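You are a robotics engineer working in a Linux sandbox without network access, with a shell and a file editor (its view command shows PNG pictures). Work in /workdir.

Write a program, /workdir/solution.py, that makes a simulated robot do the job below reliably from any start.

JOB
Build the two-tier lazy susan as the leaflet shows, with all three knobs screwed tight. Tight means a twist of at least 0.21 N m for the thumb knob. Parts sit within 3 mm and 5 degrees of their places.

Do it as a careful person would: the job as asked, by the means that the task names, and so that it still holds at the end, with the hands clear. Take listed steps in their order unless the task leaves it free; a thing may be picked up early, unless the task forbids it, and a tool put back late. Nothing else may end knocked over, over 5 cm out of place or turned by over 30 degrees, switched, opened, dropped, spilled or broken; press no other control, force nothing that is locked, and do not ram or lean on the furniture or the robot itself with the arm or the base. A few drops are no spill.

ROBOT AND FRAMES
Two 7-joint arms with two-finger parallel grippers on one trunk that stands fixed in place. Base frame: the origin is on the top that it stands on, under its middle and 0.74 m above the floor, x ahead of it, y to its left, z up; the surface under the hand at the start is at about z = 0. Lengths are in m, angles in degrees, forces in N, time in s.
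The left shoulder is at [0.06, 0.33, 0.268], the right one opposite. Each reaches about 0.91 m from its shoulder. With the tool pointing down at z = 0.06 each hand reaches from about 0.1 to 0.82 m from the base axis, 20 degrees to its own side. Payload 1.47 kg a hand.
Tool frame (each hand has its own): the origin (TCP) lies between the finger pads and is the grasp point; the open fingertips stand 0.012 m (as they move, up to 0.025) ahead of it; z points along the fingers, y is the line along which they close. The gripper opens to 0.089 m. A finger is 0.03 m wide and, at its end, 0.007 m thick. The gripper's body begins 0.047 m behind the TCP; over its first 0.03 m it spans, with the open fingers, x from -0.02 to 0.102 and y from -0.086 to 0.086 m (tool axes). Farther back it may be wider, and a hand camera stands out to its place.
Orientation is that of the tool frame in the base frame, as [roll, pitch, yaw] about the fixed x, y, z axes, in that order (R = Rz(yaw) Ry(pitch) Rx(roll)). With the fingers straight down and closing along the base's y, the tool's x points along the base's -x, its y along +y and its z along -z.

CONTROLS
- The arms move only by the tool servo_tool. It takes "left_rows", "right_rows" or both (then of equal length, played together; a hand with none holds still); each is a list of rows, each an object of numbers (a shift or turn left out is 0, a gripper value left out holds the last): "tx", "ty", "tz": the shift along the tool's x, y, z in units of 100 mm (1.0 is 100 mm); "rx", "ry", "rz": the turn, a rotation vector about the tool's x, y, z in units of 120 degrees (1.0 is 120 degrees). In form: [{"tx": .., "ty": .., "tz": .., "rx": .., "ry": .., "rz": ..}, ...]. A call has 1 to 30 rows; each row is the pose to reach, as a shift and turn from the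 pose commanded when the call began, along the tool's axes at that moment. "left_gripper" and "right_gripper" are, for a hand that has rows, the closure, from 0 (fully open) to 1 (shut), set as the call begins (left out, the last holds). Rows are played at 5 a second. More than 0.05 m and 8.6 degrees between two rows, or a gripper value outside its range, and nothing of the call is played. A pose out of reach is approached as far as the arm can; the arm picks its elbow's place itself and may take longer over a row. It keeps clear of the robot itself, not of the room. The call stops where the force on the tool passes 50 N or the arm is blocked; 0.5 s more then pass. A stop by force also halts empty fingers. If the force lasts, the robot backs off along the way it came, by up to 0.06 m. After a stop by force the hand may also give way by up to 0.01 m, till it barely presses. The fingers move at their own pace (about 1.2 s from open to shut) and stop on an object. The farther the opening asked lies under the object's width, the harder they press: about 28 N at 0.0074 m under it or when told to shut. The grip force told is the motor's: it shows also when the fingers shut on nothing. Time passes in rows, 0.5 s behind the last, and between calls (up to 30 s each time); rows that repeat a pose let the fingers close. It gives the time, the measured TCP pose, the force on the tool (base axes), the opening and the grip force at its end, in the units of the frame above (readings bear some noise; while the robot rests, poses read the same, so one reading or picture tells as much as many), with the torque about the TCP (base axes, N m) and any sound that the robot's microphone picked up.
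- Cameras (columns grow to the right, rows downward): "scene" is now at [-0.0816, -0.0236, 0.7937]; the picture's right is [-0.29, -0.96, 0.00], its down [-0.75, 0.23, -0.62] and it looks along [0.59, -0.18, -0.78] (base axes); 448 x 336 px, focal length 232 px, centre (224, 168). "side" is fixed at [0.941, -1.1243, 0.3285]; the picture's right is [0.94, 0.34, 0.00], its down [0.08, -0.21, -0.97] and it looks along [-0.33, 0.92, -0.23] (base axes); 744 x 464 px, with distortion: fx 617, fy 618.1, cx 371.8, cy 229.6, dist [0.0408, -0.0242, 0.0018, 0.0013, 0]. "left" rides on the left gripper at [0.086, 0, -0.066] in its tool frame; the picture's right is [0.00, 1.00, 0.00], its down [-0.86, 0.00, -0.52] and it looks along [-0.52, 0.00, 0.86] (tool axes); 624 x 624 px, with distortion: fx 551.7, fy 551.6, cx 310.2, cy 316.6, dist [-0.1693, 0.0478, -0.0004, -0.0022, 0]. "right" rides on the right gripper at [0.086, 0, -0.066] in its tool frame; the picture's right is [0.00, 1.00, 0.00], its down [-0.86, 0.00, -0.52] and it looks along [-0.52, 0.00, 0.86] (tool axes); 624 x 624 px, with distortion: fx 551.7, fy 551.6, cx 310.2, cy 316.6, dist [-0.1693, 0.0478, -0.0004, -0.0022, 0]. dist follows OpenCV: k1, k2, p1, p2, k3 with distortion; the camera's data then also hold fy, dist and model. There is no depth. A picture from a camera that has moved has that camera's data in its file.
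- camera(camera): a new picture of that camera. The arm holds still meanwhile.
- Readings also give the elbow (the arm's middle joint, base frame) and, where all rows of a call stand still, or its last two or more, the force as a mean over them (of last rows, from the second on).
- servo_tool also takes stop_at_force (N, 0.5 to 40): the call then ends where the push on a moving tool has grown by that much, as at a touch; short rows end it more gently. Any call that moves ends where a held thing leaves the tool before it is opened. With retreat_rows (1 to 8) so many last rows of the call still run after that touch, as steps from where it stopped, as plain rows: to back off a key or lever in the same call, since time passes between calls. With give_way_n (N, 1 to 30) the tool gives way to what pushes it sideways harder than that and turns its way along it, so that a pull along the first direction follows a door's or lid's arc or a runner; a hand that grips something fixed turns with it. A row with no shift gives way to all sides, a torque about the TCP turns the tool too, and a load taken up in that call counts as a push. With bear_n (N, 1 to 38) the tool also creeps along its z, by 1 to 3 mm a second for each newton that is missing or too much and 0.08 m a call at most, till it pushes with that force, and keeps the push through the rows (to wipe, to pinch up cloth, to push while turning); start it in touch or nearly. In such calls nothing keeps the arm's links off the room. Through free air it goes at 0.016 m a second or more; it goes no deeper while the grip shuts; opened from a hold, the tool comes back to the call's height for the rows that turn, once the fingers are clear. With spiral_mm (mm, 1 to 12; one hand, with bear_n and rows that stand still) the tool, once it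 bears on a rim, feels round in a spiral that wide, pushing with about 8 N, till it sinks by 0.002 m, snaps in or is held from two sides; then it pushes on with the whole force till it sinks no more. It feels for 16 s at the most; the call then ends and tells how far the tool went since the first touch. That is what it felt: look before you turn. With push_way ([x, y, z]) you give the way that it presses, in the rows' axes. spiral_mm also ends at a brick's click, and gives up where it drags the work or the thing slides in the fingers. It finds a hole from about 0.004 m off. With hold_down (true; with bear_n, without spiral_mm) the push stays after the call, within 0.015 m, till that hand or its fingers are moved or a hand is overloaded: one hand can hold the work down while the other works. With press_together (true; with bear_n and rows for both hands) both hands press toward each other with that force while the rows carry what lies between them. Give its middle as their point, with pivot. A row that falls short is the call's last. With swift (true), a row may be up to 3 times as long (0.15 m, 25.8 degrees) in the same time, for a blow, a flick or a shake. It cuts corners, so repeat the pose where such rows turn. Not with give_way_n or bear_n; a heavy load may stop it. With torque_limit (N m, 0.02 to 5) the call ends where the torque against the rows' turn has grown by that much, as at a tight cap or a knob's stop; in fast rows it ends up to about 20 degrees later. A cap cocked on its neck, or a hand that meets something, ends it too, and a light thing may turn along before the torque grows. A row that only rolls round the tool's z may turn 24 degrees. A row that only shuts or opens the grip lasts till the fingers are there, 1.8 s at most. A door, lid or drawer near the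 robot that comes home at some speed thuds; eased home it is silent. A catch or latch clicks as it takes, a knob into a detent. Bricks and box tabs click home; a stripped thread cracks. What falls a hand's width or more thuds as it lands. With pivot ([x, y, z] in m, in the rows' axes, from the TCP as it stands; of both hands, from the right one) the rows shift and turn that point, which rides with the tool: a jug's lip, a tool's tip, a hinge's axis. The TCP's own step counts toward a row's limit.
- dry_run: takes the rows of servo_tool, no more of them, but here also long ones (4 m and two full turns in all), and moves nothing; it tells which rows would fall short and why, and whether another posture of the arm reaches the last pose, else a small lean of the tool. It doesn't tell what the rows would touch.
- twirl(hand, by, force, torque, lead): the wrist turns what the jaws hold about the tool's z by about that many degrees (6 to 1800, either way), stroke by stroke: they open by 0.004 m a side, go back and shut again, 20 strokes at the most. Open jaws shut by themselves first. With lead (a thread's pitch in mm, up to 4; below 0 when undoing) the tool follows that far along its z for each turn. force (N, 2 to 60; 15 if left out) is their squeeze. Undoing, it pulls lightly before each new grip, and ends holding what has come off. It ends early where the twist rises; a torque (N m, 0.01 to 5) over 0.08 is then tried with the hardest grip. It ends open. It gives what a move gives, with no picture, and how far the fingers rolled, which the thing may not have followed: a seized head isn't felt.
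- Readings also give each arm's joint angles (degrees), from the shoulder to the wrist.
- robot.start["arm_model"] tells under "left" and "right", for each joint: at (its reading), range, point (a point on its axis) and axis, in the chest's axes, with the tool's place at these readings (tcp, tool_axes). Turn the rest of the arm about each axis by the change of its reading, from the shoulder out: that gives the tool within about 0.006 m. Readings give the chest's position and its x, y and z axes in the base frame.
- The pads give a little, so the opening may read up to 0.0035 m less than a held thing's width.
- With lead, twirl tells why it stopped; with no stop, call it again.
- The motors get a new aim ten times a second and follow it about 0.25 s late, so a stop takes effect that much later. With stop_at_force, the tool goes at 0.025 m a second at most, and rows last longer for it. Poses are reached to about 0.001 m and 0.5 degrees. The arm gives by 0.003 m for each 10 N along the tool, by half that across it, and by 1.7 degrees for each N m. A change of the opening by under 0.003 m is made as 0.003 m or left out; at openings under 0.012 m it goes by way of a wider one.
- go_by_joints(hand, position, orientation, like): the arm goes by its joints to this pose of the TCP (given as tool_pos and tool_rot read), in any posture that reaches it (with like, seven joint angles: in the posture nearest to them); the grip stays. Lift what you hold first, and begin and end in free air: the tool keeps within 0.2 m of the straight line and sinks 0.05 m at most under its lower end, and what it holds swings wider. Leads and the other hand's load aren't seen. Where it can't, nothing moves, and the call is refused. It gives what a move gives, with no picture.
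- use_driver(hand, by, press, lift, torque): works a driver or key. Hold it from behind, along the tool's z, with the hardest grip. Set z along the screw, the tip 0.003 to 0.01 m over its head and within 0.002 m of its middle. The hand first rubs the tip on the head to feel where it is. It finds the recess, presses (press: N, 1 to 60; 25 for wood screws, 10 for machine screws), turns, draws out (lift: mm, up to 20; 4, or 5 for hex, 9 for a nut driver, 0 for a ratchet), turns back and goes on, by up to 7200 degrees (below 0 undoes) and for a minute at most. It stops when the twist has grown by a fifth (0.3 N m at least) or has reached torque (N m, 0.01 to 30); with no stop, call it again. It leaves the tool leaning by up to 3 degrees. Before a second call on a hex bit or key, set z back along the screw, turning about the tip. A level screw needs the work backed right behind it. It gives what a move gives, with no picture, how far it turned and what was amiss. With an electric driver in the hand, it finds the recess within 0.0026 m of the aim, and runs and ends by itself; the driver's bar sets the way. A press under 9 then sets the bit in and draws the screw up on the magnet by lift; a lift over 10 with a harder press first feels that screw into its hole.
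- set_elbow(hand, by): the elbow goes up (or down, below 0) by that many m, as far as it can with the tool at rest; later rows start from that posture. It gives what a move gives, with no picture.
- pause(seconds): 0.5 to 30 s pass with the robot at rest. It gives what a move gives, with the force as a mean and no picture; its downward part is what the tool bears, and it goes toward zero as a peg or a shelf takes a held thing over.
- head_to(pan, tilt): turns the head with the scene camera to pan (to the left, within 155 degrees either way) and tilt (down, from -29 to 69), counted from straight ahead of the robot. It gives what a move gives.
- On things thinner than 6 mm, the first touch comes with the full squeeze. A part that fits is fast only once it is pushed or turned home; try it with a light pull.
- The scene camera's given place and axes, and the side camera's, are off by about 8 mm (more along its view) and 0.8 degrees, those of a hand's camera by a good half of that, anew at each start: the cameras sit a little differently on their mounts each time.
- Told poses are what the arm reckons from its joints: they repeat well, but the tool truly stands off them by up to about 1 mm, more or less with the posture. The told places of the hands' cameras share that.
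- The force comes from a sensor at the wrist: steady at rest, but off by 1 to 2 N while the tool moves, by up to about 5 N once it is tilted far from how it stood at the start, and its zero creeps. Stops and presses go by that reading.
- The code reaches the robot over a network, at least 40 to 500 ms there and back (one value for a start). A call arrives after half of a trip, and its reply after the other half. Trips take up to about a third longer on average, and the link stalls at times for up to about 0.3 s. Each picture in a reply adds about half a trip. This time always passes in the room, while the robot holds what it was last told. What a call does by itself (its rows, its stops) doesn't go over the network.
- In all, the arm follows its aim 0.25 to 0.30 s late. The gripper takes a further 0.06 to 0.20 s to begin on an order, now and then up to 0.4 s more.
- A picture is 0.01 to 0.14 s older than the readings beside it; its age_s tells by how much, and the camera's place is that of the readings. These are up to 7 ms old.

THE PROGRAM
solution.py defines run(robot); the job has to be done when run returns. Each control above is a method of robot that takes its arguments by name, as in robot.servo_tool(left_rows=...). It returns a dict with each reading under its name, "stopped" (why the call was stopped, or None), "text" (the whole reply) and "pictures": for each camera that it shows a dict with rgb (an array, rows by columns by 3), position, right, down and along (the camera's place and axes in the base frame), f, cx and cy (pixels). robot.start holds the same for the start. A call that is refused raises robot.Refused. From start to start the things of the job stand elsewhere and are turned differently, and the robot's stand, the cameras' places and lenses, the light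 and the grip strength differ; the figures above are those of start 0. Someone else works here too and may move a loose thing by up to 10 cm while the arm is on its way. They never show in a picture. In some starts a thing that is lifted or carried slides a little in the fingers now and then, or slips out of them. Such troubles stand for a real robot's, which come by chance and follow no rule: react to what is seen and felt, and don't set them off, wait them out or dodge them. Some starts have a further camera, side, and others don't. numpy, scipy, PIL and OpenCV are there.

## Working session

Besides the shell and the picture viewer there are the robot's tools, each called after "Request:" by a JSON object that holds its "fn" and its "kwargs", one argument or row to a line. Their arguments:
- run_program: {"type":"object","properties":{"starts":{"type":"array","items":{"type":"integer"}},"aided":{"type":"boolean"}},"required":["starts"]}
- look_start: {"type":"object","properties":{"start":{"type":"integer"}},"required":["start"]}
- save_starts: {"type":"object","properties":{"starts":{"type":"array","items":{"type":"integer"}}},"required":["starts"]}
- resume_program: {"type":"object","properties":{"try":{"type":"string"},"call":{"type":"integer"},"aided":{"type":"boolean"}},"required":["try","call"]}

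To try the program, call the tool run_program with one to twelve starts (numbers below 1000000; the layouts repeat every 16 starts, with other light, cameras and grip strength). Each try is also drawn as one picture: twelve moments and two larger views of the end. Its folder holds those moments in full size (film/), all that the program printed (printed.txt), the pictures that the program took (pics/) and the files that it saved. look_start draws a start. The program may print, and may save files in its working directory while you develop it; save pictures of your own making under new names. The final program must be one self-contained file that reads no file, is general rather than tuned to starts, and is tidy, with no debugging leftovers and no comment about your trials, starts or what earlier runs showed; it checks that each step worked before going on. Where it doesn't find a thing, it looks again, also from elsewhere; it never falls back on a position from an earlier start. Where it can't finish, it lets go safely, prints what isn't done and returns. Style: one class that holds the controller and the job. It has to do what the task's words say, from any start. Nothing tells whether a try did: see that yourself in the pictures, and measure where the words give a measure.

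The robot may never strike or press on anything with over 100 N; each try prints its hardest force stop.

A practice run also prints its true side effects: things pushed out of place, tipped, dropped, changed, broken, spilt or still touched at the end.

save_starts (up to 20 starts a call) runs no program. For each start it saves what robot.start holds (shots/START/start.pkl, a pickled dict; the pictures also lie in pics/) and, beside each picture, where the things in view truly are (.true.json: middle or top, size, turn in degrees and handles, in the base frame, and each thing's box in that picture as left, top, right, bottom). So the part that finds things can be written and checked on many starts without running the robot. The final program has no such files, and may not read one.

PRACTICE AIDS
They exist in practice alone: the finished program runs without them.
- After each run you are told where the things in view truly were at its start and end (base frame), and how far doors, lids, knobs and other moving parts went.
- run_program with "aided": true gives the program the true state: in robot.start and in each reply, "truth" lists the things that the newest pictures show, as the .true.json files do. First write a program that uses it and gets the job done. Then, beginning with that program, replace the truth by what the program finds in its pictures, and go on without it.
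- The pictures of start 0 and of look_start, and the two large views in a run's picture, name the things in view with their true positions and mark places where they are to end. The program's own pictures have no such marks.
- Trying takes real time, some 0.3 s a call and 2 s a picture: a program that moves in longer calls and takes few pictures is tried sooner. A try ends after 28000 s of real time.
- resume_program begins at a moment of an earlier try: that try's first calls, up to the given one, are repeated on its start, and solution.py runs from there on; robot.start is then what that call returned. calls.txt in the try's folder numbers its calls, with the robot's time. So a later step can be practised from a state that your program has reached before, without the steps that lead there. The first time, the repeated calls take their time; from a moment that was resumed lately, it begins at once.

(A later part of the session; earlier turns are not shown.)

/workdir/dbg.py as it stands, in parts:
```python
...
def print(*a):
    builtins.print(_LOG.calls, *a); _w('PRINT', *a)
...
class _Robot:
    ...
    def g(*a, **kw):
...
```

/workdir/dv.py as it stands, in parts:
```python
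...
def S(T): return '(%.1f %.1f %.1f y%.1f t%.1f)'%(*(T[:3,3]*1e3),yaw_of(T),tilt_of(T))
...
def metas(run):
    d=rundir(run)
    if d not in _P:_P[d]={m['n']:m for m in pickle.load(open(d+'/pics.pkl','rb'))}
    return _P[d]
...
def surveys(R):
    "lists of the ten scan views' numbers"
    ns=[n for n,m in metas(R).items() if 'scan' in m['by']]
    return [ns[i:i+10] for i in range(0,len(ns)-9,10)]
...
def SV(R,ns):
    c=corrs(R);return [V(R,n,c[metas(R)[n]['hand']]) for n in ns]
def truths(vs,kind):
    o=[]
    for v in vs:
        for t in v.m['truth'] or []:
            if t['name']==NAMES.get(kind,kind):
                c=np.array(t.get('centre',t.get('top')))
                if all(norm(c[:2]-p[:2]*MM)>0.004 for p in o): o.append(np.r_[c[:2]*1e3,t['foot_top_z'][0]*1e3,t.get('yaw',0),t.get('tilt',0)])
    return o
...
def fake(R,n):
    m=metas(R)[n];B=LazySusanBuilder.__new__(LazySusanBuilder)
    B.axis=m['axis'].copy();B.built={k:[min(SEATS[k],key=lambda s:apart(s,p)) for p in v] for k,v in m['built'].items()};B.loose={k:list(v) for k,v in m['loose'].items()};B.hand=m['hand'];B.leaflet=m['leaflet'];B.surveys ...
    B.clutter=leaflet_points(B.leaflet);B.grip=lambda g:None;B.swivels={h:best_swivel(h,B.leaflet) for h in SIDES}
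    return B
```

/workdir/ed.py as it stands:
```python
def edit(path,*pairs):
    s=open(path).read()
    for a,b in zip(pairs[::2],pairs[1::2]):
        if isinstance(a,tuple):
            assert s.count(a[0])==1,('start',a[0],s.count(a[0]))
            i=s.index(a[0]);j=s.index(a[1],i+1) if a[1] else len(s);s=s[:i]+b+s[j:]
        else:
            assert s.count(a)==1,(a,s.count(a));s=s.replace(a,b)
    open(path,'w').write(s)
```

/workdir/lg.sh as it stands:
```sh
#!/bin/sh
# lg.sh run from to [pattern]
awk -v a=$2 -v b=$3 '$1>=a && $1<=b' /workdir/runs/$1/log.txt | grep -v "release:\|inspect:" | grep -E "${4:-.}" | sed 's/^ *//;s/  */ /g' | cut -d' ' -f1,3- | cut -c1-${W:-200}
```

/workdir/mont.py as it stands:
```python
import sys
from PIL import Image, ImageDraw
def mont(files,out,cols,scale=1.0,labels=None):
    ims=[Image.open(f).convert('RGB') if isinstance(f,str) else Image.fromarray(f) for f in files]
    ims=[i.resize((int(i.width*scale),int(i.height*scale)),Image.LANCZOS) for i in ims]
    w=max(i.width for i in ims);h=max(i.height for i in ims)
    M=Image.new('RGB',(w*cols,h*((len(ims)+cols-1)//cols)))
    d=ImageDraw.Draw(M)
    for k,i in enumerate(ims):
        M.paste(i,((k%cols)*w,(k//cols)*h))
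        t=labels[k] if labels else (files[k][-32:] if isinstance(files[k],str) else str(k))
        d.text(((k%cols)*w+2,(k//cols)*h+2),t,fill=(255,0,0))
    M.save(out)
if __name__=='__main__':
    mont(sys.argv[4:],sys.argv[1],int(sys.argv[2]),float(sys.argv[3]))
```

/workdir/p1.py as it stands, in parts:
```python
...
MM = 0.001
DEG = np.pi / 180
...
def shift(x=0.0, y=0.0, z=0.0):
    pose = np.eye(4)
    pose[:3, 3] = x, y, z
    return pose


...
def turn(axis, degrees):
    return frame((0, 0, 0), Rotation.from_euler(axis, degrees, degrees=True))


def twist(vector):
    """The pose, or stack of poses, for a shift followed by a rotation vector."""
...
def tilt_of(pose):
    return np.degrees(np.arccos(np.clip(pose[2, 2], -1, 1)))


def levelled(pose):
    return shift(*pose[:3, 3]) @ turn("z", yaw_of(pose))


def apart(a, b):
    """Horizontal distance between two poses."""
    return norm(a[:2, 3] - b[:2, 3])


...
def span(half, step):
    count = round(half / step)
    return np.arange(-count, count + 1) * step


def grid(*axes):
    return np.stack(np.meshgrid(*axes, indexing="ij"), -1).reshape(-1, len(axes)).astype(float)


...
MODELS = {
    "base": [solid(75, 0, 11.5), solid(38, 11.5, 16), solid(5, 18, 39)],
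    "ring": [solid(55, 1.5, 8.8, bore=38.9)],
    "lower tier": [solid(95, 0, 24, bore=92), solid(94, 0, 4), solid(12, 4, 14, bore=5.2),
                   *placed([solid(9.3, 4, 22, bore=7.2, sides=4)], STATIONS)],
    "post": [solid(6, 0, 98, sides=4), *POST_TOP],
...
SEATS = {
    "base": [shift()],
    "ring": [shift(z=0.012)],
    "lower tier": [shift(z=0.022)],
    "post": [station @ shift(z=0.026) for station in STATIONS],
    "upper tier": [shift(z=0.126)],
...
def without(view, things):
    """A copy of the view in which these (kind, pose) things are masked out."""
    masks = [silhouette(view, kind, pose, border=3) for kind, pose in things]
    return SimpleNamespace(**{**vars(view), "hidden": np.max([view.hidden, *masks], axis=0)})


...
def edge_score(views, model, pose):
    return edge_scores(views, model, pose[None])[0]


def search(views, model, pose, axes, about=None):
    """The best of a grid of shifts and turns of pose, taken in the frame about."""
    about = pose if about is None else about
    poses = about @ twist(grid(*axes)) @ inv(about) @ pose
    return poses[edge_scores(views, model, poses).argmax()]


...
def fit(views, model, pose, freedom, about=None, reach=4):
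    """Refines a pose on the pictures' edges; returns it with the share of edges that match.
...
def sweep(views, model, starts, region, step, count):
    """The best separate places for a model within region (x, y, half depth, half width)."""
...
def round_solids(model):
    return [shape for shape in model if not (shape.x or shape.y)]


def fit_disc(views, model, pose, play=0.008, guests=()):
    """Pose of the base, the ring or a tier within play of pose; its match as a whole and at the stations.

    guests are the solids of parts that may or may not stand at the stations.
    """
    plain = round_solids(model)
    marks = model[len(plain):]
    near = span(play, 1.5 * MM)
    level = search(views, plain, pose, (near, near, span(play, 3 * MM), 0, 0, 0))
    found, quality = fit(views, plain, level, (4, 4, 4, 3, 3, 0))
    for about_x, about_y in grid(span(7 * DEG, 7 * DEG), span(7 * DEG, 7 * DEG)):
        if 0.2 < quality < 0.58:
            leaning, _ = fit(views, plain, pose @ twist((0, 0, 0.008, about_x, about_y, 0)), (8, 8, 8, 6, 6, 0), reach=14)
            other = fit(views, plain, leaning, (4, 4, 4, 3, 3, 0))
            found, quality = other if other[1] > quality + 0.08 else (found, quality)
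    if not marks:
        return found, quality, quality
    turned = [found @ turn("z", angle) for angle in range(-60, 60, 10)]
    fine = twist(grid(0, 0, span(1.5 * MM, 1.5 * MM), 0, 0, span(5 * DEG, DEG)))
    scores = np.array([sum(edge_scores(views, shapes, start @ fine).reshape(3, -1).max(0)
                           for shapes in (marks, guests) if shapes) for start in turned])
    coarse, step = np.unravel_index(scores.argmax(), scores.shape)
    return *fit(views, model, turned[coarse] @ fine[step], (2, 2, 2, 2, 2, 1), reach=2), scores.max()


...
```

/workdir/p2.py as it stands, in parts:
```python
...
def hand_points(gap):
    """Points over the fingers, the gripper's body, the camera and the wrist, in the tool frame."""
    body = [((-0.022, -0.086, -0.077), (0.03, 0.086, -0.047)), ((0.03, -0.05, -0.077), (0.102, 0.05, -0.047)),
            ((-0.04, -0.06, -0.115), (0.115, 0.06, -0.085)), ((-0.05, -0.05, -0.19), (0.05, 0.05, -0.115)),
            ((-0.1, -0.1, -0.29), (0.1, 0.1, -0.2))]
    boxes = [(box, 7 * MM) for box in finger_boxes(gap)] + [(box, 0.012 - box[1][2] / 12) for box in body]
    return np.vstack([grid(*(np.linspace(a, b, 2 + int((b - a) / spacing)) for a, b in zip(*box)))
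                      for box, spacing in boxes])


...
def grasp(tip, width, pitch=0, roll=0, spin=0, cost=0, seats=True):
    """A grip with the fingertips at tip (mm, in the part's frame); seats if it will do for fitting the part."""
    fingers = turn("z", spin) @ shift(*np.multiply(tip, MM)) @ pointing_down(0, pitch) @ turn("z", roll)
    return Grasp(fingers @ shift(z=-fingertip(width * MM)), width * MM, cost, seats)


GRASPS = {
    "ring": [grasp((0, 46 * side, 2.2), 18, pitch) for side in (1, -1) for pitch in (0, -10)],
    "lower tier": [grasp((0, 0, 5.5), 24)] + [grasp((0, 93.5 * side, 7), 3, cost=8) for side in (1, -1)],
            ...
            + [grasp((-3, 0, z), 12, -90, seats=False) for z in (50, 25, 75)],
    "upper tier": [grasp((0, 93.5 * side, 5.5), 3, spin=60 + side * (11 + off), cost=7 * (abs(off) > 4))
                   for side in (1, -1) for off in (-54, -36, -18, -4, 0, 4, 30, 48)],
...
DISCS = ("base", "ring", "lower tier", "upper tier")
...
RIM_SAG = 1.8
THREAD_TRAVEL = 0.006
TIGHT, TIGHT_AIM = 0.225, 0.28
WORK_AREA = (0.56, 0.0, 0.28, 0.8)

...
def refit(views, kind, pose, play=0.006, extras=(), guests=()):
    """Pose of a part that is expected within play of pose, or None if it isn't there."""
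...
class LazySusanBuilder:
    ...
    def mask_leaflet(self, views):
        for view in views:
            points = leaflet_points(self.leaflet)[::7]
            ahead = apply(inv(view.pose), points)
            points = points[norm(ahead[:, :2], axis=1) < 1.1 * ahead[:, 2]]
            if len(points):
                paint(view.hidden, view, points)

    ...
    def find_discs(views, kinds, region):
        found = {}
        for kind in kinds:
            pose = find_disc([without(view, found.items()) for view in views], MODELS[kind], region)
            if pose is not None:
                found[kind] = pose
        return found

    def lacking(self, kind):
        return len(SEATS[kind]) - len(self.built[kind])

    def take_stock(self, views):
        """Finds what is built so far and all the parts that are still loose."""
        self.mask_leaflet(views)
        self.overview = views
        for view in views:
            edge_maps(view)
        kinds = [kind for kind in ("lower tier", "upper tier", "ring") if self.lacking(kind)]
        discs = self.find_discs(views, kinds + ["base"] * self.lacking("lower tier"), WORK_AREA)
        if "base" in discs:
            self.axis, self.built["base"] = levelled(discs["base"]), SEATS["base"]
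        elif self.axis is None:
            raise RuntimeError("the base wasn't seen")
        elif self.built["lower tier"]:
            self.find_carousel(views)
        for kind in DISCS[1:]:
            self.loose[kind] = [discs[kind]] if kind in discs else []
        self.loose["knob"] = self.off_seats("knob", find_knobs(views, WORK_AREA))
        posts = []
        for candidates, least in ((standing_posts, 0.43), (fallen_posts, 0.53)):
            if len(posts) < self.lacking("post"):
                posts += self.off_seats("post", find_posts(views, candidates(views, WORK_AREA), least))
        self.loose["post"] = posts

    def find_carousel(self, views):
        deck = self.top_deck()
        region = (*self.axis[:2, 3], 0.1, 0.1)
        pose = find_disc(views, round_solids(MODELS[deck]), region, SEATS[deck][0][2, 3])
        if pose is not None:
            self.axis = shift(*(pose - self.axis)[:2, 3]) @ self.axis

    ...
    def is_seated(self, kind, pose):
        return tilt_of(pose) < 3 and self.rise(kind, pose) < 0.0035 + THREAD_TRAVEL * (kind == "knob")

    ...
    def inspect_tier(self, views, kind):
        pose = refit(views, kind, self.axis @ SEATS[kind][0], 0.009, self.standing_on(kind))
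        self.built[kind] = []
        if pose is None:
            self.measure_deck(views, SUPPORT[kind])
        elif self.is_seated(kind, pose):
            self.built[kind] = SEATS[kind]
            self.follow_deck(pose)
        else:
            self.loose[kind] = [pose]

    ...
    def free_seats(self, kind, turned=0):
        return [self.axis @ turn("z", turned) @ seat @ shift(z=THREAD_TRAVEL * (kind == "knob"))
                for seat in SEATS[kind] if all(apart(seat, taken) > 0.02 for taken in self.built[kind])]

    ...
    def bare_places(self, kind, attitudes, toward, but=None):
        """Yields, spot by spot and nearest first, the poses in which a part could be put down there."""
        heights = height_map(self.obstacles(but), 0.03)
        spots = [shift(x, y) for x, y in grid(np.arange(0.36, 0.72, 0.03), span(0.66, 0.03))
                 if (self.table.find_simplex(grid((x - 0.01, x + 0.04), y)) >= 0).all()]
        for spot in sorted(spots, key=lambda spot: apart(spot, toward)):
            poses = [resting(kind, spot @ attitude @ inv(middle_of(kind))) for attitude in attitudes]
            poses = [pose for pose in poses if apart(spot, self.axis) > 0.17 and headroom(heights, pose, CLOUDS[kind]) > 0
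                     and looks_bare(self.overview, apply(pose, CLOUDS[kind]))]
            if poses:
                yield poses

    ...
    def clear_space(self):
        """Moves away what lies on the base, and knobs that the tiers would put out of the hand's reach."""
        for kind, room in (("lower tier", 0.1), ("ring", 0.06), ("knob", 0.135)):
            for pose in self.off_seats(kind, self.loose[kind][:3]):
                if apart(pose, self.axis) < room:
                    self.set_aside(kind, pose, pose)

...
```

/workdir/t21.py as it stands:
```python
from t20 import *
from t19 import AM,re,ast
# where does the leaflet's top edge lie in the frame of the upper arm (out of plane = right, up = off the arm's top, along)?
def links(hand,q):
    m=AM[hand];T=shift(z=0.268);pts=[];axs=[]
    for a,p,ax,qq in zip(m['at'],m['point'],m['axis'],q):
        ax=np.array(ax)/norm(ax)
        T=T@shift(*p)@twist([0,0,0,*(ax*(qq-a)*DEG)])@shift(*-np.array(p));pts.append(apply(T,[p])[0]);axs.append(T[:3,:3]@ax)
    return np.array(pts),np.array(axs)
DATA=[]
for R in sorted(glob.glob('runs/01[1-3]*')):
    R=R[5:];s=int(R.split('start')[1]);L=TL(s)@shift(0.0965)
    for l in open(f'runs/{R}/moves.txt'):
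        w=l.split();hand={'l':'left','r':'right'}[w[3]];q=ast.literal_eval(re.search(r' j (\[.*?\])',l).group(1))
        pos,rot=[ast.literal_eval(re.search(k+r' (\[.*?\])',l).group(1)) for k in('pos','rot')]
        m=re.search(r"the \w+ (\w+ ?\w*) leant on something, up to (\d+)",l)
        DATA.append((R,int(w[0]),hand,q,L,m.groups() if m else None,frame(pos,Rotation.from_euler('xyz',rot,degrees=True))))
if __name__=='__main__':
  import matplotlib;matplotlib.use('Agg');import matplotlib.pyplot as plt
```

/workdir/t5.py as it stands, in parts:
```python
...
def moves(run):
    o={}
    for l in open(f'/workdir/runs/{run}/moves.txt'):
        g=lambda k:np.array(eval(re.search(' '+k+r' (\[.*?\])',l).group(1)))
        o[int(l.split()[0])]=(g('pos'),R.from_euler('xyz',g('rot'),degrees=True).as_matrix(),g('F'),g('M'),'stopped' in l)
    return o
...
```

View /workdir/o.png

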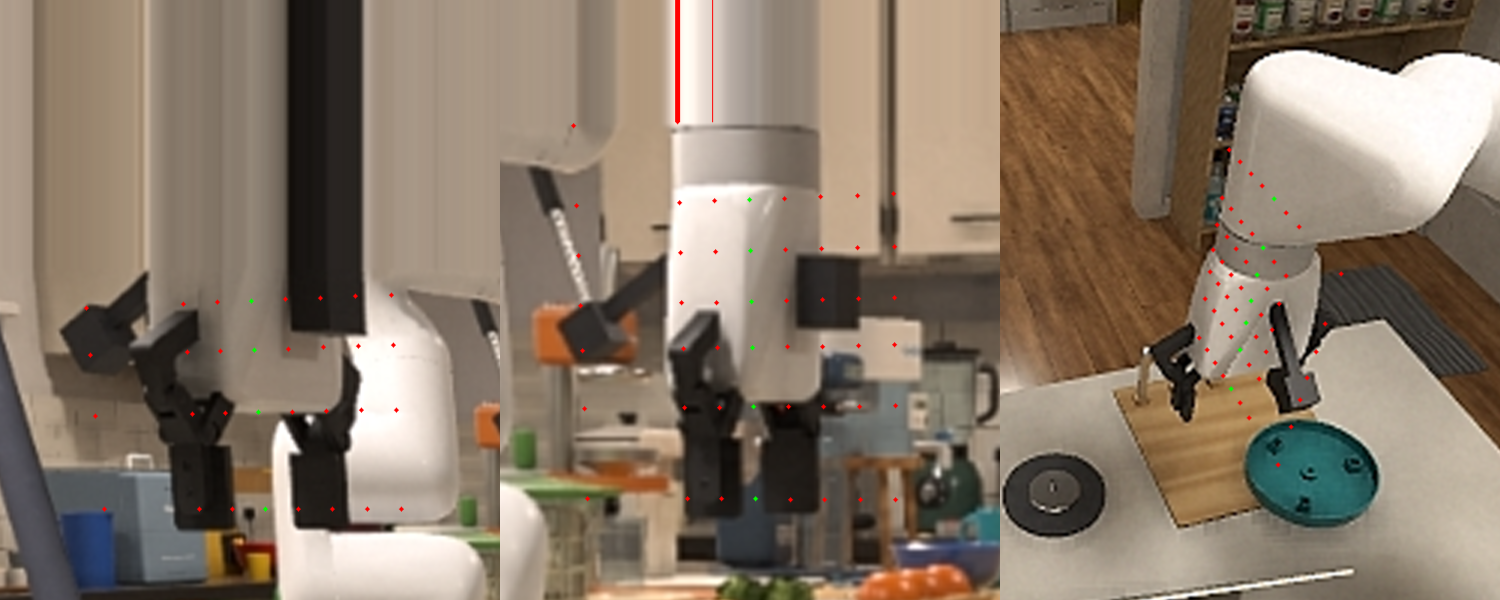

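```bash
cd /workdir && python3 - <<'E'
from ed import edit
edit('p2.py','''            ((-0.04, -0.06, -0.115), (0.115, 0.06, -0.085)), ((-0.05, -0.05, -0.19), (0.05, 0.05, -0.115)),
            ((-0.1, -0.1, -0.29), (0.1, 0.1, -0.2))]''','''            ((-0.065, -0.028, -0.125), (-0.035, 0.028, -0.08)), ((-0.04, -0.06, -0.115), (0.115, 0.06, -0.085)),
            ((-0.05, -0.05, -0.19), (0.05, 0.05, -0.115)), ((-0.1, -0.1, -0.29), (0.1, 0.1, -0.2))]''',
'''("knob", 0.135)''','''("knob", 0.15)''','''apart(spot, self.axis) > 0.17 and''','''apart(spot, self.axis) > 0.18 and''',
"the gripper's body, the camera and the wrist","the gripper's body and plug, the camera and the wrist")
E
cat t22.py; time python3 t22.py | cut -c1-260
```

```text
from t21 import *
for R,n,hand,q,L,m,tool in DATA if __name__=='__main__' else []:
    if m and (R,n) in (('012_start1',429),('013_start1',315),('013_start13',389),('013_start13',551),('013_start7',329)) or (R,n) in (('013_start0',295),('013_start13',323),('013_start1',187),('013_start1',311),('013_start7',64),('013_start1',12)): print(R,n,q[:3],m,'%.0f'%(arm_room(hand,tool,0,L)*1e3))
def things(s):
    o={}
    for f in glob.glob(f'shots/{s}/pics/*.true.json')+glob.glob(f'shots/{s+16}/pics/*.true.json'):
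        for t in json.load(open(f))['things']:
            for k in MODELS:
                if t['name']==NAMES.get(k,k):
                    P=shift(*t['centre'][:2],t['foot_top_z'][0])@turn('z',t['yaw']+90*k.endswith('tier'))
                    if t['tilt']>170:P=P@shift(z=.03)@turn('y',180)
                    if all(apart(P,Q)>.01 for Q in o.setdefault(k,[])):o[k].append(P)
    return o
def world(s):
    o=things(s);B=LazySusanBuilder.__new__(LazySusanBuilder)
    B.axis=o.pop('base')[0];B.built={k:[] for k in SEATS};B.built['base']=SEATS['base'];B.loose={k:o.get(k,[]) for k in GRASPS};B.hand='left';B.leaflet=TL(s)@shift(.0965);B.surveys=0;B.load=None
    B.clutter=leaflet_points(B.leaflet);B.swivels={h:best_swivel(h,B.leaflet) for h in SIDES};B.table=Delaunay([p[:2,3] for ps in [[B.axis],*B.loose.values()] for p in ps]);return B
if __name__=='__main__':
  for s in range(16):
    if s==6: continue
    B=world(s);out=[];t=time.process_time()
    for kind in GRASPS:
        for pose in list(B.loose[kind]):
            maps=B.maps(but=pose)
            for angle in (0,40,-40,80,-80):
                p=B.plan(kind,pose,B.free_seats(kind,angle),maps)
                if p: break
            if p:
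                B.axis=B.axis@turn('z',angle);B.hand=p.hand
                r=[B.room(p.hand,x@p.grasp)*1e3 for x in (p.pose,p.target)]
                if min(r)<25 or p.cost>1.2 or angle: out.append('%s %s c%.1f r%.0f/%.0f t%.0f a%d'%(kind[:5],p.hand[0],p.cost,*r,180-tilt_of(p.pose@p.grasp),angle))
                B.built[kind]=B.built[kind]+[min(SEATS[kind],key=lambda q:apart(B.axis@q,p.target))]
            else: out.append(kind+' NONE t%.0f'%tilt_of(pose))
            B.loose[kind]=[q for q in B.loose[kind] if q is not pose]
    print(s,list(B.swivels.values()),sum(map(len,B.built.values())),'; '.join(out))
012_start1 429 [10, 62, -46] ('upper arm', '10') 5
013_start0 295 [18, 65, 47] None -8
013_start1 12 [-18, 6, -1] None 47
013_start1 187 [26, 52, 9] None 21
013_start1 311 [-20, 50, 4] None 7
013_start1 315 [-20, 52, 4] ('upper arm', '5') 4
013_start13 323 [23, 74, -6] None -6
013_start13 389 [74, 72, -13] ('forearm', '37') -53
013_start13 551 [76, 64, -15] ('upper arm', '13') -14
013_start7 64 [-21, 6, 2] None 14
013_start7 329 [30, 61, -16] ('upper arm', '31') -5
0 [0, 0] 9 ring NONE t0; knob l c2.4 r168/96 t15 a0; knob r c1.9 r17/48 t0 a0
1 [0, 0] 9 ring NONE t0; post l c0.6 r19/58 t0 a0; post r c3.8 r170/62 t20 a0; knob l c3.2 r19/58 t15 a0; knob l c3.7 r17/58 t15 a0
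2 [0, 0] 9 ring NONE t0; knob l c5.5 r175/153 t15 a0
3 [0, 0] 9 ring NONE t0; knob l c2.5 r62/94 t15 a0
4 [0, 0] 9 ring NONE t0; knob l c3.6 r63/77 t15 a0
5 [0, 0] 9 ring NONE t0; post r c1.4 r63/37 t10 a0; knob l c2.4 r142/143 t15 a0
7 [0, 0] 8 ring NONE t0; upper r c0.1 r25/85 t0 a0; knob l c0.9 r20/74 t0 a0; knob NONE t180; knob l c2.1 r36/59 t0 a0
8 [0, 0] 9 ring NONE t0; knob l c0.6 r19/76 t0 a0; knob r c2.5 r69/105 t0 a0
9 [0, 0] 9 ring NONE t0
10 [0, 0] 8 ring NONE t0; knob NONE t0
11 [0, 0] 9 ring NONE t0; knob r c5.2 r41/58 t15 a0
12 [20, 0] 9 ring NONE t0; knob l c0.0 r24/35 t0 a0; knob l c0.0 r24/33 t0 a0; knob r c2.9 r65/92 t15 a0
13 [0, 0] 8 ring NONE t0; knob NONE t180; knob l c2.5 r80/87 t15 a0
14 [0, 0] 9 ring NONE t0
15 [0, 0] 9 ring NONE t0; knob r c2.6 r34/51 t0 a0
real	0m19.221s
user	0m19.238s
sys	0m0.126s
```

```bash
cd /workdir && cat > t33.py <<'E'
from dv import *
import re,sys
out=[]
for d in sorted(glob.glob('runs/'+sys.argv[1])):
    R=d[5:]
    try: M=metas(R)
    except Exception: continue
    ms=list(M.values())
    mv=[l for l in open(d+'/moves.txt')]
    log=open(d+'/log.txt').read().split('\n')
    for l in log:
        if 'pick: Plan' in l and ' ring at' in l:
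            n0=int(l.split()[0]);g=next((x for x in mv if int(x.split()[0])>n0 and "'_gripper': 1.0" in x),None)
            if not g: continue
            n=int(g.split()[0]);m=M[max(i for i in M if i<n)];t=[t for t in m['truth'] or [] if t['name']=='ball ring']
            z=float(re.search(r'pos \[.*?, .*?, (.*?)\]',g)[1]);gap=float(re.search(r'gap (\S+)',g)[1])
            if t: out.append('%s:%.1f/%.0f/%.1f'%(R[9:],(z+.025-t[0]['foot_top_z'][0])*1e3,t[0]['foot_top_z'][0]*1e3,gap*1e3))
print(*out)
D={}
for f in sorted(glob.glob('runs/%s/log.txt'%sys.argv[1])):
    for l in open(f):
        m=re.search(r'refit \[v\d+ v\d+\] (ring|post|knob) \((\S+) (\S+) (\S+) .*0.009 => \((\S+) (\S+) (\S+) ',l)
        if m: x=np.array(m.groups()[1:],float);D.setdefault(m[1],[]).append(norm(x[:2]-x[3:5]))
for k,v in D.items(): print(k,len(v),np.percentile(v,[50,90]),np.sort(v)[-9:])
E
python3 t33.py '01[67]*'
```

```text
1:54.3/9/18.5 11:54.0/9/16.8 12:55.5/9/18.5 13:54.9/9/16.8 14:54.4/9/18.4 15:54.8/9/18.4 4:55.7/9/17.5 5:54.8/9/17.7 6:55.0/9/16.7 7:54.8/9/17.2 9:55.9/9/18.4 16:54.8/9/16.8 17:59.0/9/0.0 17:59.1/9/0.0 17:59.2/9/0.0 17:55.9/9/18.5 18:55.4/9/18.5 20:53.9/9/18.4 23:54.2/9/16.8 24:56.7/9/16.8 26:55.3/9/16.8 27:55.5/9/18.4 28:55.9/9/18.4 29:54.9/9/16.8 8:55.6/9/16.7 8:61.9/-2/18.1
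ring 22 [0.59 1.  ] [0.67 0.71 0.82 0.86 0.95 0.98 1.   1.04 1.08]
post 144 [0.22 0.41] [0.45 0.5  0.5  0.54 0.57 0.58 0.7  0.73 1.03]
knob 425 [0.71 1.54] [2.51 2.56 2.77 2.91 3.3  3.35 3.68 8.31 8.51]
```

```bash
cd /workdir && W=200 ./lg.sh 017_start17 55 190 'pick|refit.*ring|PRINT' | head -24; grep -B2 "'_gripper': 1.0" runs/017_start17/moves.txt | head -15 | cut -c1-200
```

```text
63 refit [v61 v63] ring (520.3 244.7 10.0 y0.0 t0.0) 0.009 => None T<660.0 425.0 9.0 y90.0 t0> 
63 pick: Plan[0.1 left ring at (659.6 422.9 10.5 y0.0 t0.8) tool (660.0 376.9 39.9 y0.0 t179.2) -> (520.3 244.7 10.0 y-15.0 t0.0) tool (508.4 200.3 39.5 y-15.0 t180.0)]
68 refit [v68] ring (659.6 422.9 10.5 y0.0 t0.8) => (660.1 423.1 10.0 y-0.0 t0.2) T<660.0 425.0 9.0 y90.0 t0> 
68 refit [v68] ring (660.1 423.1 10.0 y-0.0 t0.2) => (660.1 423.1 10.0 y-0.0 t0.2) T<660.0 425.0 9.0 y90.0 t0> 
70 refit [v68 v70] ring (660.1 423.1 10.0 y-0.0 t0.2) => (660.0 423.0 9.9 y-0.0 t0.0) T<660.0 425.0 9.0 y90.0 t0> 
70 refit [v70] ring (660.0 423.0 9.9 y-0.0 t0.0) => (659.9 423.0 9.7 y-0.0 t0.1) T<660.0 425.0 9.0 y90.0 t0> 
74 PRINT Setback: the fingers didn't close on the ring
107 refit [v105 v107] ring (520.1 244.3 11.6 y-0.0 t0.0) 0.009 => None T<662.0 424.0 9.0 y91.0 t0> 
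107 pick: Plan[0.1 left ring at (661.7 421.4 10.5 y0.0 t1.7) tool (660.8 375.5 40.1 y0.0 t178.3) -> (520.1 244.3 11.6 y-15.0 t0.0) tool (508.2 199.9 41.1 y-15.0 t180.0)]
112 refit [v112] ring (661.7 421.4 10.5 y0.0 t1.7) => (662.0 422.1 10.1 y0.0 t0.1) T<662.0 424.0 9.0 y91.0 t0> 
112 refit [v112] ring (662.0 422.1 10.1 y0.0 t0.1) => (662.0 422.1 10.1 y0.0 t0.2) T<662.0 424.0 9.0 y91.0 t0> 
114 refit [v112 v114] ring (662.0 422.1 10.1 y0.0 t0.1) => (661.9 422.1 10.1 y0.0 t0.1) T<662.0 424.0 9.0 y91.0 t0> 
114 refit [v114] ring (661.9 422.1 10.1 y0.0 t0.1) => (661.6 422.1 9.8 y0.0 t0.2) T<662.0 424.0 9.0 y91.0 t0> 
118 PRINT Setback: the fingers didn't close on the ring
151 refit [v149 v151] ring (520.3 244.4 11.9 y0.0 t0.0) 0.009 => None T<663.0 422.0 9.0 y90.0 t0> 
151 pick: Plan[0.0 left ring at (662.9 419.8 10.3 y0.0 t0.0) tool (651.0 464.2 39.8 y15.0 t180.0) -> (520.3 244.4 11.9 y-15.0 t0.0) tool (520.3 290.4 41.4 y0.0 t180.0)]
156 refit [v156] ring (662.9 419.8 10.3 y0.0 t0.0) => (662.6 420.5 10.2 y0.0 t0.1) T<663.0 422.0 9.0 y90.0 t0> 
156 refit [v156] ring (662.6 420.5 10.2 y0.0 t0.1) => (662.6 420.5 10.2 y0.0 t0.1) T<663.0 422.0 9.0 y90.0 t0> 
158 refit [v156 v158] ring (662.6 420.5 10.2 y0.0 t0.1) => (662.9 420.1 10.4 y0.0 t0.2) T<663.0 422.0 9.0 y90.0 t0> 
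158 refit [v158] ring (662.9 420.1 10.4 y0.0 t0.2) => (663.0 419.8 10.1 y0.0 t0.0) T<663.0 422.0 9.0 y90.0 t0> 
162 PRINT Setback: the fingers didn't close on the ring
  72  186.9 servo l n1 {'_gripper': 0.62} pos [0.6602, 0.3771, 0.0591] rot [-179.9, 0.1, 0.0] F [0.0, -0.1, 0.0] M [0.01, 0.0, 0.01] gap 0.0341 gf 0.1 j [-15, 37, 12, 94, -10, 50, 2]  
  73  189.1 servo l n7 {'at_force': 5} pos [0.66, 0.377, 0.0395] rot [-179.9, 0.1, 0.0] F [-0.1, -0.2, 0.2] M [0.03, -0.02, 0.0] gap 0.0341 gf 0.1 j [-14, 39, 12, 95, -10, 47, 2]  
  74  191.1 servo l n1 {'_gripper': 1.0} pos [0.661, 0.3771, 0.043] rot [-179.9, 0.1, 0.0] F [0.2, 0.1, 0.7] M [-0.01, 0.04, 0.01] gap 0.0 gf 22.1 j [-14, 39, 12, 94, -10, 48, 2] stopped in row 1 (lef
--
 116  294.7 servo l n1 {'_gripper': 0.62} pos [0.6627, 0.3756, 0.0609] rot [179.8, -0.3, -0.3] F [0.2, -0.3, 0.5] M [0.04, 0.03, 0.01] gap 0.0341 gf 0.1 j [-10, 37, 7, 94, -6, 49, -1]  
 117  296.9 servo l n7 {'at_force': 5} pos [0.6628, 0.3759, 0.0403] rot [179.8, -0.3, -0.3] F [-0.1, -0.2, 0.5] M [0.04, -0.01, 0.01] gap 0.0341 gf 0.0 j [-10, 39, 7, 94, -6, 47, -1]  
 118  298.4 servo l n1 {'_gripper': 1.0} pos [0.6637, 0.3758, 0.0431] rot [179.8, -0.3, -0.3] F [0.2, 0.0, 4.6] M [0.03, 0.07, 0.01] gap 0.0 gf 22.9 j [-10, 39, 7, 94, -6, 47, -1]  
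--
 160  395.6 servo l n1 {'_gripper': 0.62} pos [0.6516, 0.4647, 0.0593] rot [179.9, 0.0, 15.0] F [0.2, -0.4, 0.7] M [0.06, 0.04, 0.01] gap 0.0337 gf 0.1 j [-6, 38, -9, 93, 7, 50, -2]  
 161  397.8 servo l n7 {'at_force': 5} pos [0.6517, 0.4649, 0.0404] rot [179.9, 0.0, 15.0] F [-0.2, -0.2, 0.7] M [0.04, -0.02, 0.01] gap 0.0337 gf 0.0 j [-6, 40, -8, 93, 7, 48, -2]  
 162  399.2 servo l n1 {'_gripper': 1.0} pos [0.653, 0.4653, 0.0432] rot [179.9, -0.2, 15.0] F [-0.2, -0.1, 1.7] M [0.01, -0.01, 0.01] gap 0.0 gf 22.5 j [-6, 39, -8, 93, 7, 48, -2] stopped in row 1 (l
--
 204  492.6 servo l n1 {'_gripper': 0.62} pos [0.6741, 0.379, 0.0595] rot [180.0, 0.1, -0.3] F [0.1, 0.1, 0.8] M [-0.02, 0.01, 0.02] gap 0.0341 gf 0.0 j [-10, 39, 7, 90, -6, 51, -1]  {'stops so far': 
 205  494.8 servo l n7 {'at_force': 5} pos [0.6743, 0.3789, 0.0401] rot [-179.9, 0.1, -0.3] F [0.0, -0.1, 1.0] M [0.02, 0.0, 0.01] gap 0.0341 gf 0.0 j [-10, 41, 7, 90, -6, 49, -1]  {'stops so far': '1
 206  496.4 servo l n1 {'_gripper': 1.0} pos [0.6742, 0.3789, 0.0399] rot [-179.9, 0.1, -0.3] F [0.1, 0.1, 1.0] M [-0.01, 0.03, 0.01] gap 0.0185 gf 28.3 j [-10, 41, 7, 90, -6, 49, -1]  {'stops so far'
```

```bash
cd /workdir && python3 - <<'E'
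from ed import edit
edit('p2.py','''grasp((0, 46 * side, 2.2), 18''','''grasp((0, 46 * side, 2.5), 18''',
'''THREAD_TRAVEL = 0.006
''','''THREAD_TRAVEL = 0.006
RELEASE_HEIGHT = {"ring": 0.003, "knob": THREAD_TRAVEL}
''',
'''@ seat @ shift(z=THREAD_TRAVEL * (kind == "knob"))''','''@ seat @ shift(z=RELEASE_HEIGHT.get(kind, 0))''',
'''        self.built[kind] = []
        for seat in SEATS[kind]:
            pose = refit(views, kind, self.axis @ seat, 0.009)
            if pose is not None and self.is_seated(kind, pose) and apart(pose, self.axis @ seat) < 0.005:
''','''        self.built[kind] = []
        doubt = 0.005 if kind == "knob" else 0.0024
        for seat in SEATS[kind]:
            pose = refit(views, kind, self.axis @ seat, 0.009)
            if pose is not None and self.is_seated(kind, pose) and apart(pose, self.axis @ seat) < doubt:
''')
E
python3 t22.py | grep -c "ring NONE"; cat > t34.py <<'E'
from dv import *
R='017_start29';ss=surveys(R);print([s[-1] for s in ss])
for s in ss:
    if s[-1] in (377,410):
        vs=SV(R,s);print(truths(vs,'upper tier'));B=fake(R,s[0]);B.mask_leaflet(vs)
        model=MODELS['upper tier']
        for h in (0.006,0.02):
            t=time.time()
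            for st in sweep(vs,round_solids(model),[shift(z=h)],WORK_AREA,4*MM,4):
                p,*m=fit_disc(vs,model,st);print(h,S(st),'%.2f'%edge_score(vs,round_solids(model),st),S(p),np.array(m))
            print(time.time()-t)
E
python3 t34.py
```

```text
0
[50, 280, 330, 377, 410, 441, 493, 524]
[array([513., 208.,   1.,  30.,  11.])]
0.006 (512.0 208.0 6.0 y0.0 t0.0) 0.79 (513.7 207.2 15.0 y1.8 t3.8) [0.55 0.43]
0.006 (496.0 -16.0 6.0 y0.0 t0.0) 0.73 (494.4 -17.4 5.2 y29.1 t1.4) [0.48 0.38]
0.006 (312.0 568.0 6.0 y0.0 t0.0) 0.53 (309.2 565.5 -3.4 y20.7 t2.9) [0.37 0.42]
0.006 (324.0 548.0 6.0 y0.0 t0.0) 0.41 (321.3 557.0 11.3 y-34.8 t1.3) [0.31 0.45]
9.3835289478302
0.02 (512.0 208.0 20.0 y0.0 t0.0) 0.83 (513.6 207.2 15.0 y1.8 t3.7) [0.55 0.42]
0.02 (492.0 -20.0 20.0 y0.0 t0.0) 0.74 (493.4 -18.6 31.3 y31.9 t2.2) [0.57 0.42]
0.02 (512.0 -16.0 20.0 y0.0 t0.0) 0.52 (502.7 -14.7 18.4 y26.6 t1.7) [0.39 0.37]
0.02 (320.0 568.0 20.0 y0.0 t0.0) 0.50 (315.5 564.1 8.7 y21.9 t1.6) [0.32 0.46]
7.1825010776519775
[array([513., 208.,   1.,  30.,  11.])]
0.006 (508.0 208.0 6.0 y0.0 t0.0) 0.78 (510.2 208.0 12.8 y1.5 t1.8) [0.49 0.45]
0.006 (492.0 -20.0 6.0 y0.0 t0.0) 0.73 (494.8 -17.9 7.9 y31.0 t1.1) [0.48 0.39]
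0.006 (516.0 -8.0 6.0 y0.0 t0.0) 0.50 (505.0 -16.3 15.7 y29.8 t1.3) [0.37 0.35]
0.006 (324.0 564.0 6.0 y0.0 t0.0) 0.47 (316.3 567.3 -1.7 y-6.3 t2.0) [0.33 0.37]
10.872375726699829
0.02 (512.0 208.0 20.0 y0.0 t0.0) 0.80 (512.2 206.8 28.8 y0.6 t11.3) [0.82 0.9 ]
0.02 (492.0 -16.0 20.0 y0.0 t0.0) 0.69 (493.8 -18.2 30.4 y31.1 t0.5) [0.59 0.51]
0.02 (512.0 -16.0 20.0 y0.0 t0.0) 0.53 (501.5 -17.4 24.5 y27.7 t9.1) [0.5  0.39]
0.02 (296.0 572.0 20.0 y0.0 t0.0) 0.46 (290.0 576.5 12.0 y20.9 t0.9) [0.35 0.41]
7.183623552322388
```

```bash
cd /workdir && python3 - <<'E'
from ed import edit
edit('p1.py',('''    for about_x, about_y in grid(span(7 * DEG, 7 * DEG), span(7 * DEG, 7 * DEG)):''','''    if not marks:'''),
'''    for height in (0.004, 0.014, 0.024):
        if 0.2 < quality < 0.6:
            near, leans = span(2.5 * MM, 2.5 * MM), span(15 * DEG, 2.5 * DEG)
            start = levelled(shift(*level[:2, 3], pose[2, 3] + height))
            leaning = search(views, plain, start, (near, near, span(3 * MM, 3 * MM), leans, leans, 0))
            other = fit(views, plain, leaning, (4, 4, 4, 3, 3, 0), reach=10)
            found, quality = other if other[1] > quality + 0.08 else (found, quality)
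''')
edit('p1.py','''levelled(shift(*level[:2, 3], pose[2, 3] + height))''','''shift(*level[:2, 3], pose[2, 3] + height)''')
edit('p2.py','''        kinds = [kind for kind in ("lower tier", "upper tier", "ring") if self.lacking(kind)]
        discs = self.find_discs(views, kinds + ["base"] * self.lacking("lower tier"), WORK_AREA)
''','''        if self.built["lower tier"]:
            self.find_carousel(views)
        kinds = [kind for kind in ("lower tier", "upper tier", "ring") if self.lacking(kind)]
        carousel = [("lower tier", self.axis @ seat) for seat in self.built["lower tier"]]
        discs = self.find_discs([without(view, carousel) for view in views], kinds + ["base"] * (not carousel), WORK_AREA)
''','''        elif self.built["lower tier"]:
            self.find_carousel(views)
        for kind in DISCS[1:]:''','''        for kind in DISCS[1:]:''')
E
python3 t34.py; cat t15.py
```

```text
[50, 280, 330, 377, 410, 441, 493, 524]
[array([513., 208.,   1.,  30.,  11.])]
0.006 (512.0 208.0 6.0 y0.0 t0.0) 0.79 (513.7 207.2 15.0 y1.8 t3.8) [0.55 0.43]
0.006 (496.0 -16.0 6.0 y0.0 t0.0) 0.73 (493.3 -18.6 31.1 y31.7 t2.8) [0.58 0.41]
0.006 (312.0 568.0 6.0 y0.0 t0.0) 0.53 (309.2 565.5 -3.4 y20.7 t2.9) [0.37 0.42]
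0.006 (324.0 548.0 6.0 y0.0 t0.0) 0.41 (321.3 557.0 11.3 y-34.8 t1.3) [0.31 0.45]
6.829075813293457
0.02 (512.0 208.0 20.0 y0.0 t0.0) 0.83 (513.6 207.2 15.0 y1.8 t3.7) [0.55 0.42]
0.02 (492.0 -20.0 20.0 y0.0 t0.0) 0.74 (493.4 -18.6 31.3 y31.9 t2.2) [0.57 0.42]
0.02 (512.0 -16.0 20.0 y0.0 t0.0) 0.52 (497.9 -18.1 22.0 y25.4 t11.6) [0.49 0.39]
0.02 (320.0 568.0 20.0 y0.0 t0.0) 0.50 (315.5 564.1 8.7 y21.9 t1.6) [0.32 0.46]
6.647742986679077
[array([513., 208.,   1.,  30.,  11.])]
0.006 (508.0 208.0 6.0 y0.0 t0.0) 0.78 (512.2 206.8 28.7 y0.6 t11.3) [0.82 0.9 ]
0.006 (492.0 -20.0 6.0 y0.0 t0.0) 0.73 (493.8 -18.2 30.4 y31.2 t0.6) [0.59 0.51]
0.006 (516.0 -8.0 6.0 y0.0 t0.0) 0.50 (499.7 -18.2 19.0 y28.7 t8.8) [0.45 0.39]
0.006 (324.0 564.0 6.0 y0.0 t0.0) 0.47 (316.3 567.3 -1.7 y-6.3 t2.0) [0.33 0.37]
7.579447031021118
0.02 (512.0 208.0 20.0 y0.0 t0.0) 0.80 (512.2 206.8 28.8 y0.6 t11.3) [0.82 0.9 ]
0.02 (492.0 -16.0 20.0 y0.0 t0.0) 0.69 (493.8 -18.2 30.4 y31.1 t0.5) [0.59 0.51]
0.02 (512.0 -16.0 20.0 y0.0 t0.0) 0.53 (495.3 -18.6 31.7 y32.1 t1.2) [0.57 0.47]
0.02 (296.0 572.0 20.0 y0.0 t0.0) 0.46 (290.0 576.5 12.0 y20.9 t0.9) [0.35 0.41]
6.058073997497559
from dv import *
import dv,sys
sc={}
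_es=dv.edge_score
def es(views,model,pose):
    s=_es(views,model,pose);last.append((s,pose));return s
dv.edge_score=es
for R in sys.argv[1:] or RUNS:
    M=list(metas(R).values());ins=[m for m in M if 'inspect' in m['by']]
    kinds=[l.split('inspect: ')[1].strip() for l in open(rundir(R)+'/log.txt') if 'inspect:' in l]
    print('\n'+R[9:],end=': ')
    for a,b,kind in zip(ins[::2],ins[1::2],kinds):
        vs=[V(R,a['n']),V(R,b['n'])];B=fake(R,a['n']);it=iter(vs);B.look_at=lambda *x:next(it);last=[]
        if kind.endswith('tier'): B.built[kind]=[]
        elif 'add' in a['by']: B.built[kind]=B.built[kind][:-1]
        B.axis[2,3]=np.clip(B.axis[2,3],-.002,.002)
        try: B.inspect(kind)
        except RuntimeError as e: print('[%d %s]'%(a['n'],e),end=' ');continue
        T=[t for t in truths(vs,kind) if abs(norm(t[:2]-B.axis[:2,3]*1e3)-SEATS[kind][0][0,3]*1e3)<5 and abs(t[2]-SEATS[kind][0][2,3]*1e3-2)<6 and t[4]<5]
        d=max([min(norm(t[:2]-(B.axis@s)[:2,3]*1e3) for s in SEATS[kind]) for t in T],default=0)
        for s,p in last: sc.setdefault((kind,any(norm(t[:2]-p[:2,3]*1e3)<12 for t in T)),[]).append(s)
        if len(T)!=len(B.built[kind]) or d>2.5: print('[%d %s true %d found %d d%.1f]'%(a['n'],kind,len(T),len(B.built[kind]),d),end=' ')
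        else: print(kind[0],end='')
        if kind=='knob':
            for s in B.built[kind]:
                t=min(T,key=lambda t:norm(t[:2]-(B.axis@s)[:2,3]*1e3));sc.setdefault('kz',[]).append(s[2,3]*1e3-t[2])
print()
for k,v in sc.items(): print(k,len(v),np.percentile(v,[0,5,50,95,100]))
```

```bash
cd /workdir && cat > t35.py <<'E'
from dv import *
R='017_start29';ss=surveys(R)
for s in ss[3:5]:
    vs=SV(R,s);B=fake(R,s[0]);B.mask_leaflet(vs);plain=round_solids(MODELS['upper tier'])
    t=time.time()
    for a in range(0,360,60):
        near,leans=span(3*MM,1.5*MM),span(4*DEG,4*DEG)
        start=shift(.512,.208,.022)@turn('yz',(10,a))@turn('z',-a)
        l=search(vs,plain,start,(near,near,span(12*MM,4*MM),leans,leans,0))
        p,q=fit(vs,plain,l,(4,4,4,3,3,0),reach=6);print(a,S(l),'%.2f'%edge_score(vs,plain,l),S(p),'%.2f'%q)
    print(time.time()-t)
E
python3 t35.py
```

```text
0 (513.5 208.0 21.7 y0.1 t7.2) 0.85 (512.3 207.2 20.6 y0.4 t6.0) 0.59
60 (512.4 207.1 26.2 y-0.4 t13.6) 0.88 (512.5 207.0 28.6 y0.1 t11.2) 0.81
120 (513.1 207.1 26.3 y-0.2 t8.7) 0.86 (512.4 207.0 28.6 y-0.8 t11.1) 0.81
180 (514.9 208.0 14.4 y-0.1 t7.2) 0.84 (514.2 207.0 14.7 y-0.3 t5.1) 0.61
240 (513.9 207.1 18.0 y0.1 t4.8) 0.80 (514.1 206.7 17.0 y-0.0 t3.6) 0.51
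300 (514.3 206.3 13.4 y-0.1 t4.8) 0.81 (513.9 207.1 14.3 y-0.2 t1.7) 0.51
1.457995891571045
0 (509.8 208.0 18.3 y0.1 t7.2) 0.84 (510.2 206.7 19.3 y0.1 t9.1) 0.58
60 (512.4 207.1 26.2 y-0.4 t13.6) 0.88 (512.3 206.8 28.9 y0.1 t11.3) 0.82
120 (514.3 207.7 30.4 y-0.4 t12.7) 0.85 (512.3 206.8 29.0 y-1.1 t11.3) 0.82
180 (514.2 208.0 18.3 y-0.1 t7.2) 0.82 (513.6 207.0 17.8 y-0.4 t6.5) 0.56
240 (511.2 207.7 13.8 y0.1 t4.8) 0.77 (510.1 208.0 11.5 y0.1 t2.8) 0.47
300 (509.5 208.3 10.1 y0.4 t6.8) 0.79 (509.3 208.0 10.6 y0.4 t5.0) 0.55
1.1993727684020996
```

```bash
cd /workdir && python3 - <<'E'
from ed import edit
edit('p1.py',('''    for height in (0.004, 0.014, 0.024):''','''    if not marks:'''),
'''    for angle in np.arange(0, 360, 60) * DEG:
        if 0.2 < quality < 0.64:
            near, leans = span(3 * MM, 1.5 * MM), span(4 * DEG, 4 * DEG)
            start = twist((*level[:2, 3], pose[2, 3] + 0.012, 9 * DEG * np.cos(angle), 9 * DEG * np.sin(angle), 0))
            leaning = search(views, plain, start, (near, near, span(0.012, 4 * MM), leans, leans, 0))
            other = fit(views, plain, leaning, (4, 4, 4, 3, 3, 0), reach=6)
            found, quality = other if other[1] > quality + 0.08 else (found, quality)
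''')
E
python3 - <<'E'
import re,glob,numpy as np
D={}
for f in sorted(glob.glob('runs/01[67]*/log.txt')):
    for l in open(f):
        m=re.search(r'refit \[v\d+ v\d+\] (base|lower tier|upper tier) .* 0.009 \[.*\] \[.*\] => \(.*? t(\S+)\)',l)
        if m: D.setdefault(m[1],[]).append(float(m[2]))
for k,v in D.items(): print(k,len(v),np.sort(v)[-22:])
E
cat > t36.py <<'E'
# first surveys: discs vs truth
from dv import *
import sys
for d in sorted(glob.glob('runs/'+sys.argv[1])):
    R=d[5:];ss=surveys(R)
    ok=[n for n,m in metas(R).items() if m['axis'] is not None]
    if not ss or not ok: continue
    B=fake(R,min(ok));B.axis=None;B.built={k:[] for k in SEATS};vs=SV(R,[s for s in ss if s[-1]<min(ok)][-1]);B.mask_leaflet(vs);t=time.time()
    D=B.find_discs(vs,["lower tier","upper tier","ring","base"],WORK_AREA)
    print(R[9:],'%.0fs'%(time.time()-t),*['%.0f/%.0f'%(norm(D[k][:3,3]*1e3-truths(vs,k)[-1][:3]),tilt_of(D[k])) if k in D else 'NONE' for k in DISCS],end=' | ',flush=True)
E
(python3 t36.py '016*' > o1.txt 2>&1 &) ; python3 t36.py '017*'; sleep 5; cat o1.txt
```

```text
base 117 [0.5 0.5 0.6 0.6 0.6 0.7 0.7 0.8 0.8 0.8 0.9 0.9 1.  1.  1.1 1.1 1.2 1.4
 1.4 1.4 1.4 1.4]
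lower tier 188 [0.2 0.2 0.2 0.2 0.2 0.2 0.2 0.2 0.2 0.3 0.3 0.3 0.3 0.3 0.3 0.3 0.3 0.3
 0.3 0.3 0.3 0.3]
upper tier 360 [0.8 0.8 0.8 0.8 0.9 1.  5.2 5.3 7.4 7.4 7.4 7.5 7.5 7.5 7.5 7.5 7.6 7.6
 7.7 7.7 7.7 7.7]
16 21s 1/1 1/1 1/1 3/1 | 17 13s 1/1 3/1 1/0 1/0 | 18 15s 1/0 1/1 1/0 2/0 | 20 17s 1/1 2/0 1/0 2/1 | 23 18s 2/1 1/0 2/1 1/1 | 24 19s 1/1 1/0 3/1 2/0 | 26 20s 1/1 4/1 2/0 4/0 | 27 17s 1/1 2/1 2/1 2/0 | 28 17s 5/1 1/4 2/1 2/1 | 29 19s 2/2 1/0 3/2 2/0 | 8 18s 3/2 2/0 4/1 1/0 | 1 18s 1/1 1/1 2/1 1/1 | 11 19s 1/1 4/0 2/1 2/0 | 12 20s 3/2 2/2 2/1 3/1 | 13 18s 0/1 1/0 2/1 1/0 | 14 17s 1/1 1/1 2/0 1/0 | 15 26s 2/1 2/2 1/0 1/2 | 4 18s 1/2 3/2 2/0 2/1 | 5 17s 2/0 3/1 3/0 1/1 | 6 18s 1/0 1/1 1/0 1/0 | 7 19s 5/2 1/0 2/1 1/0 | 
```

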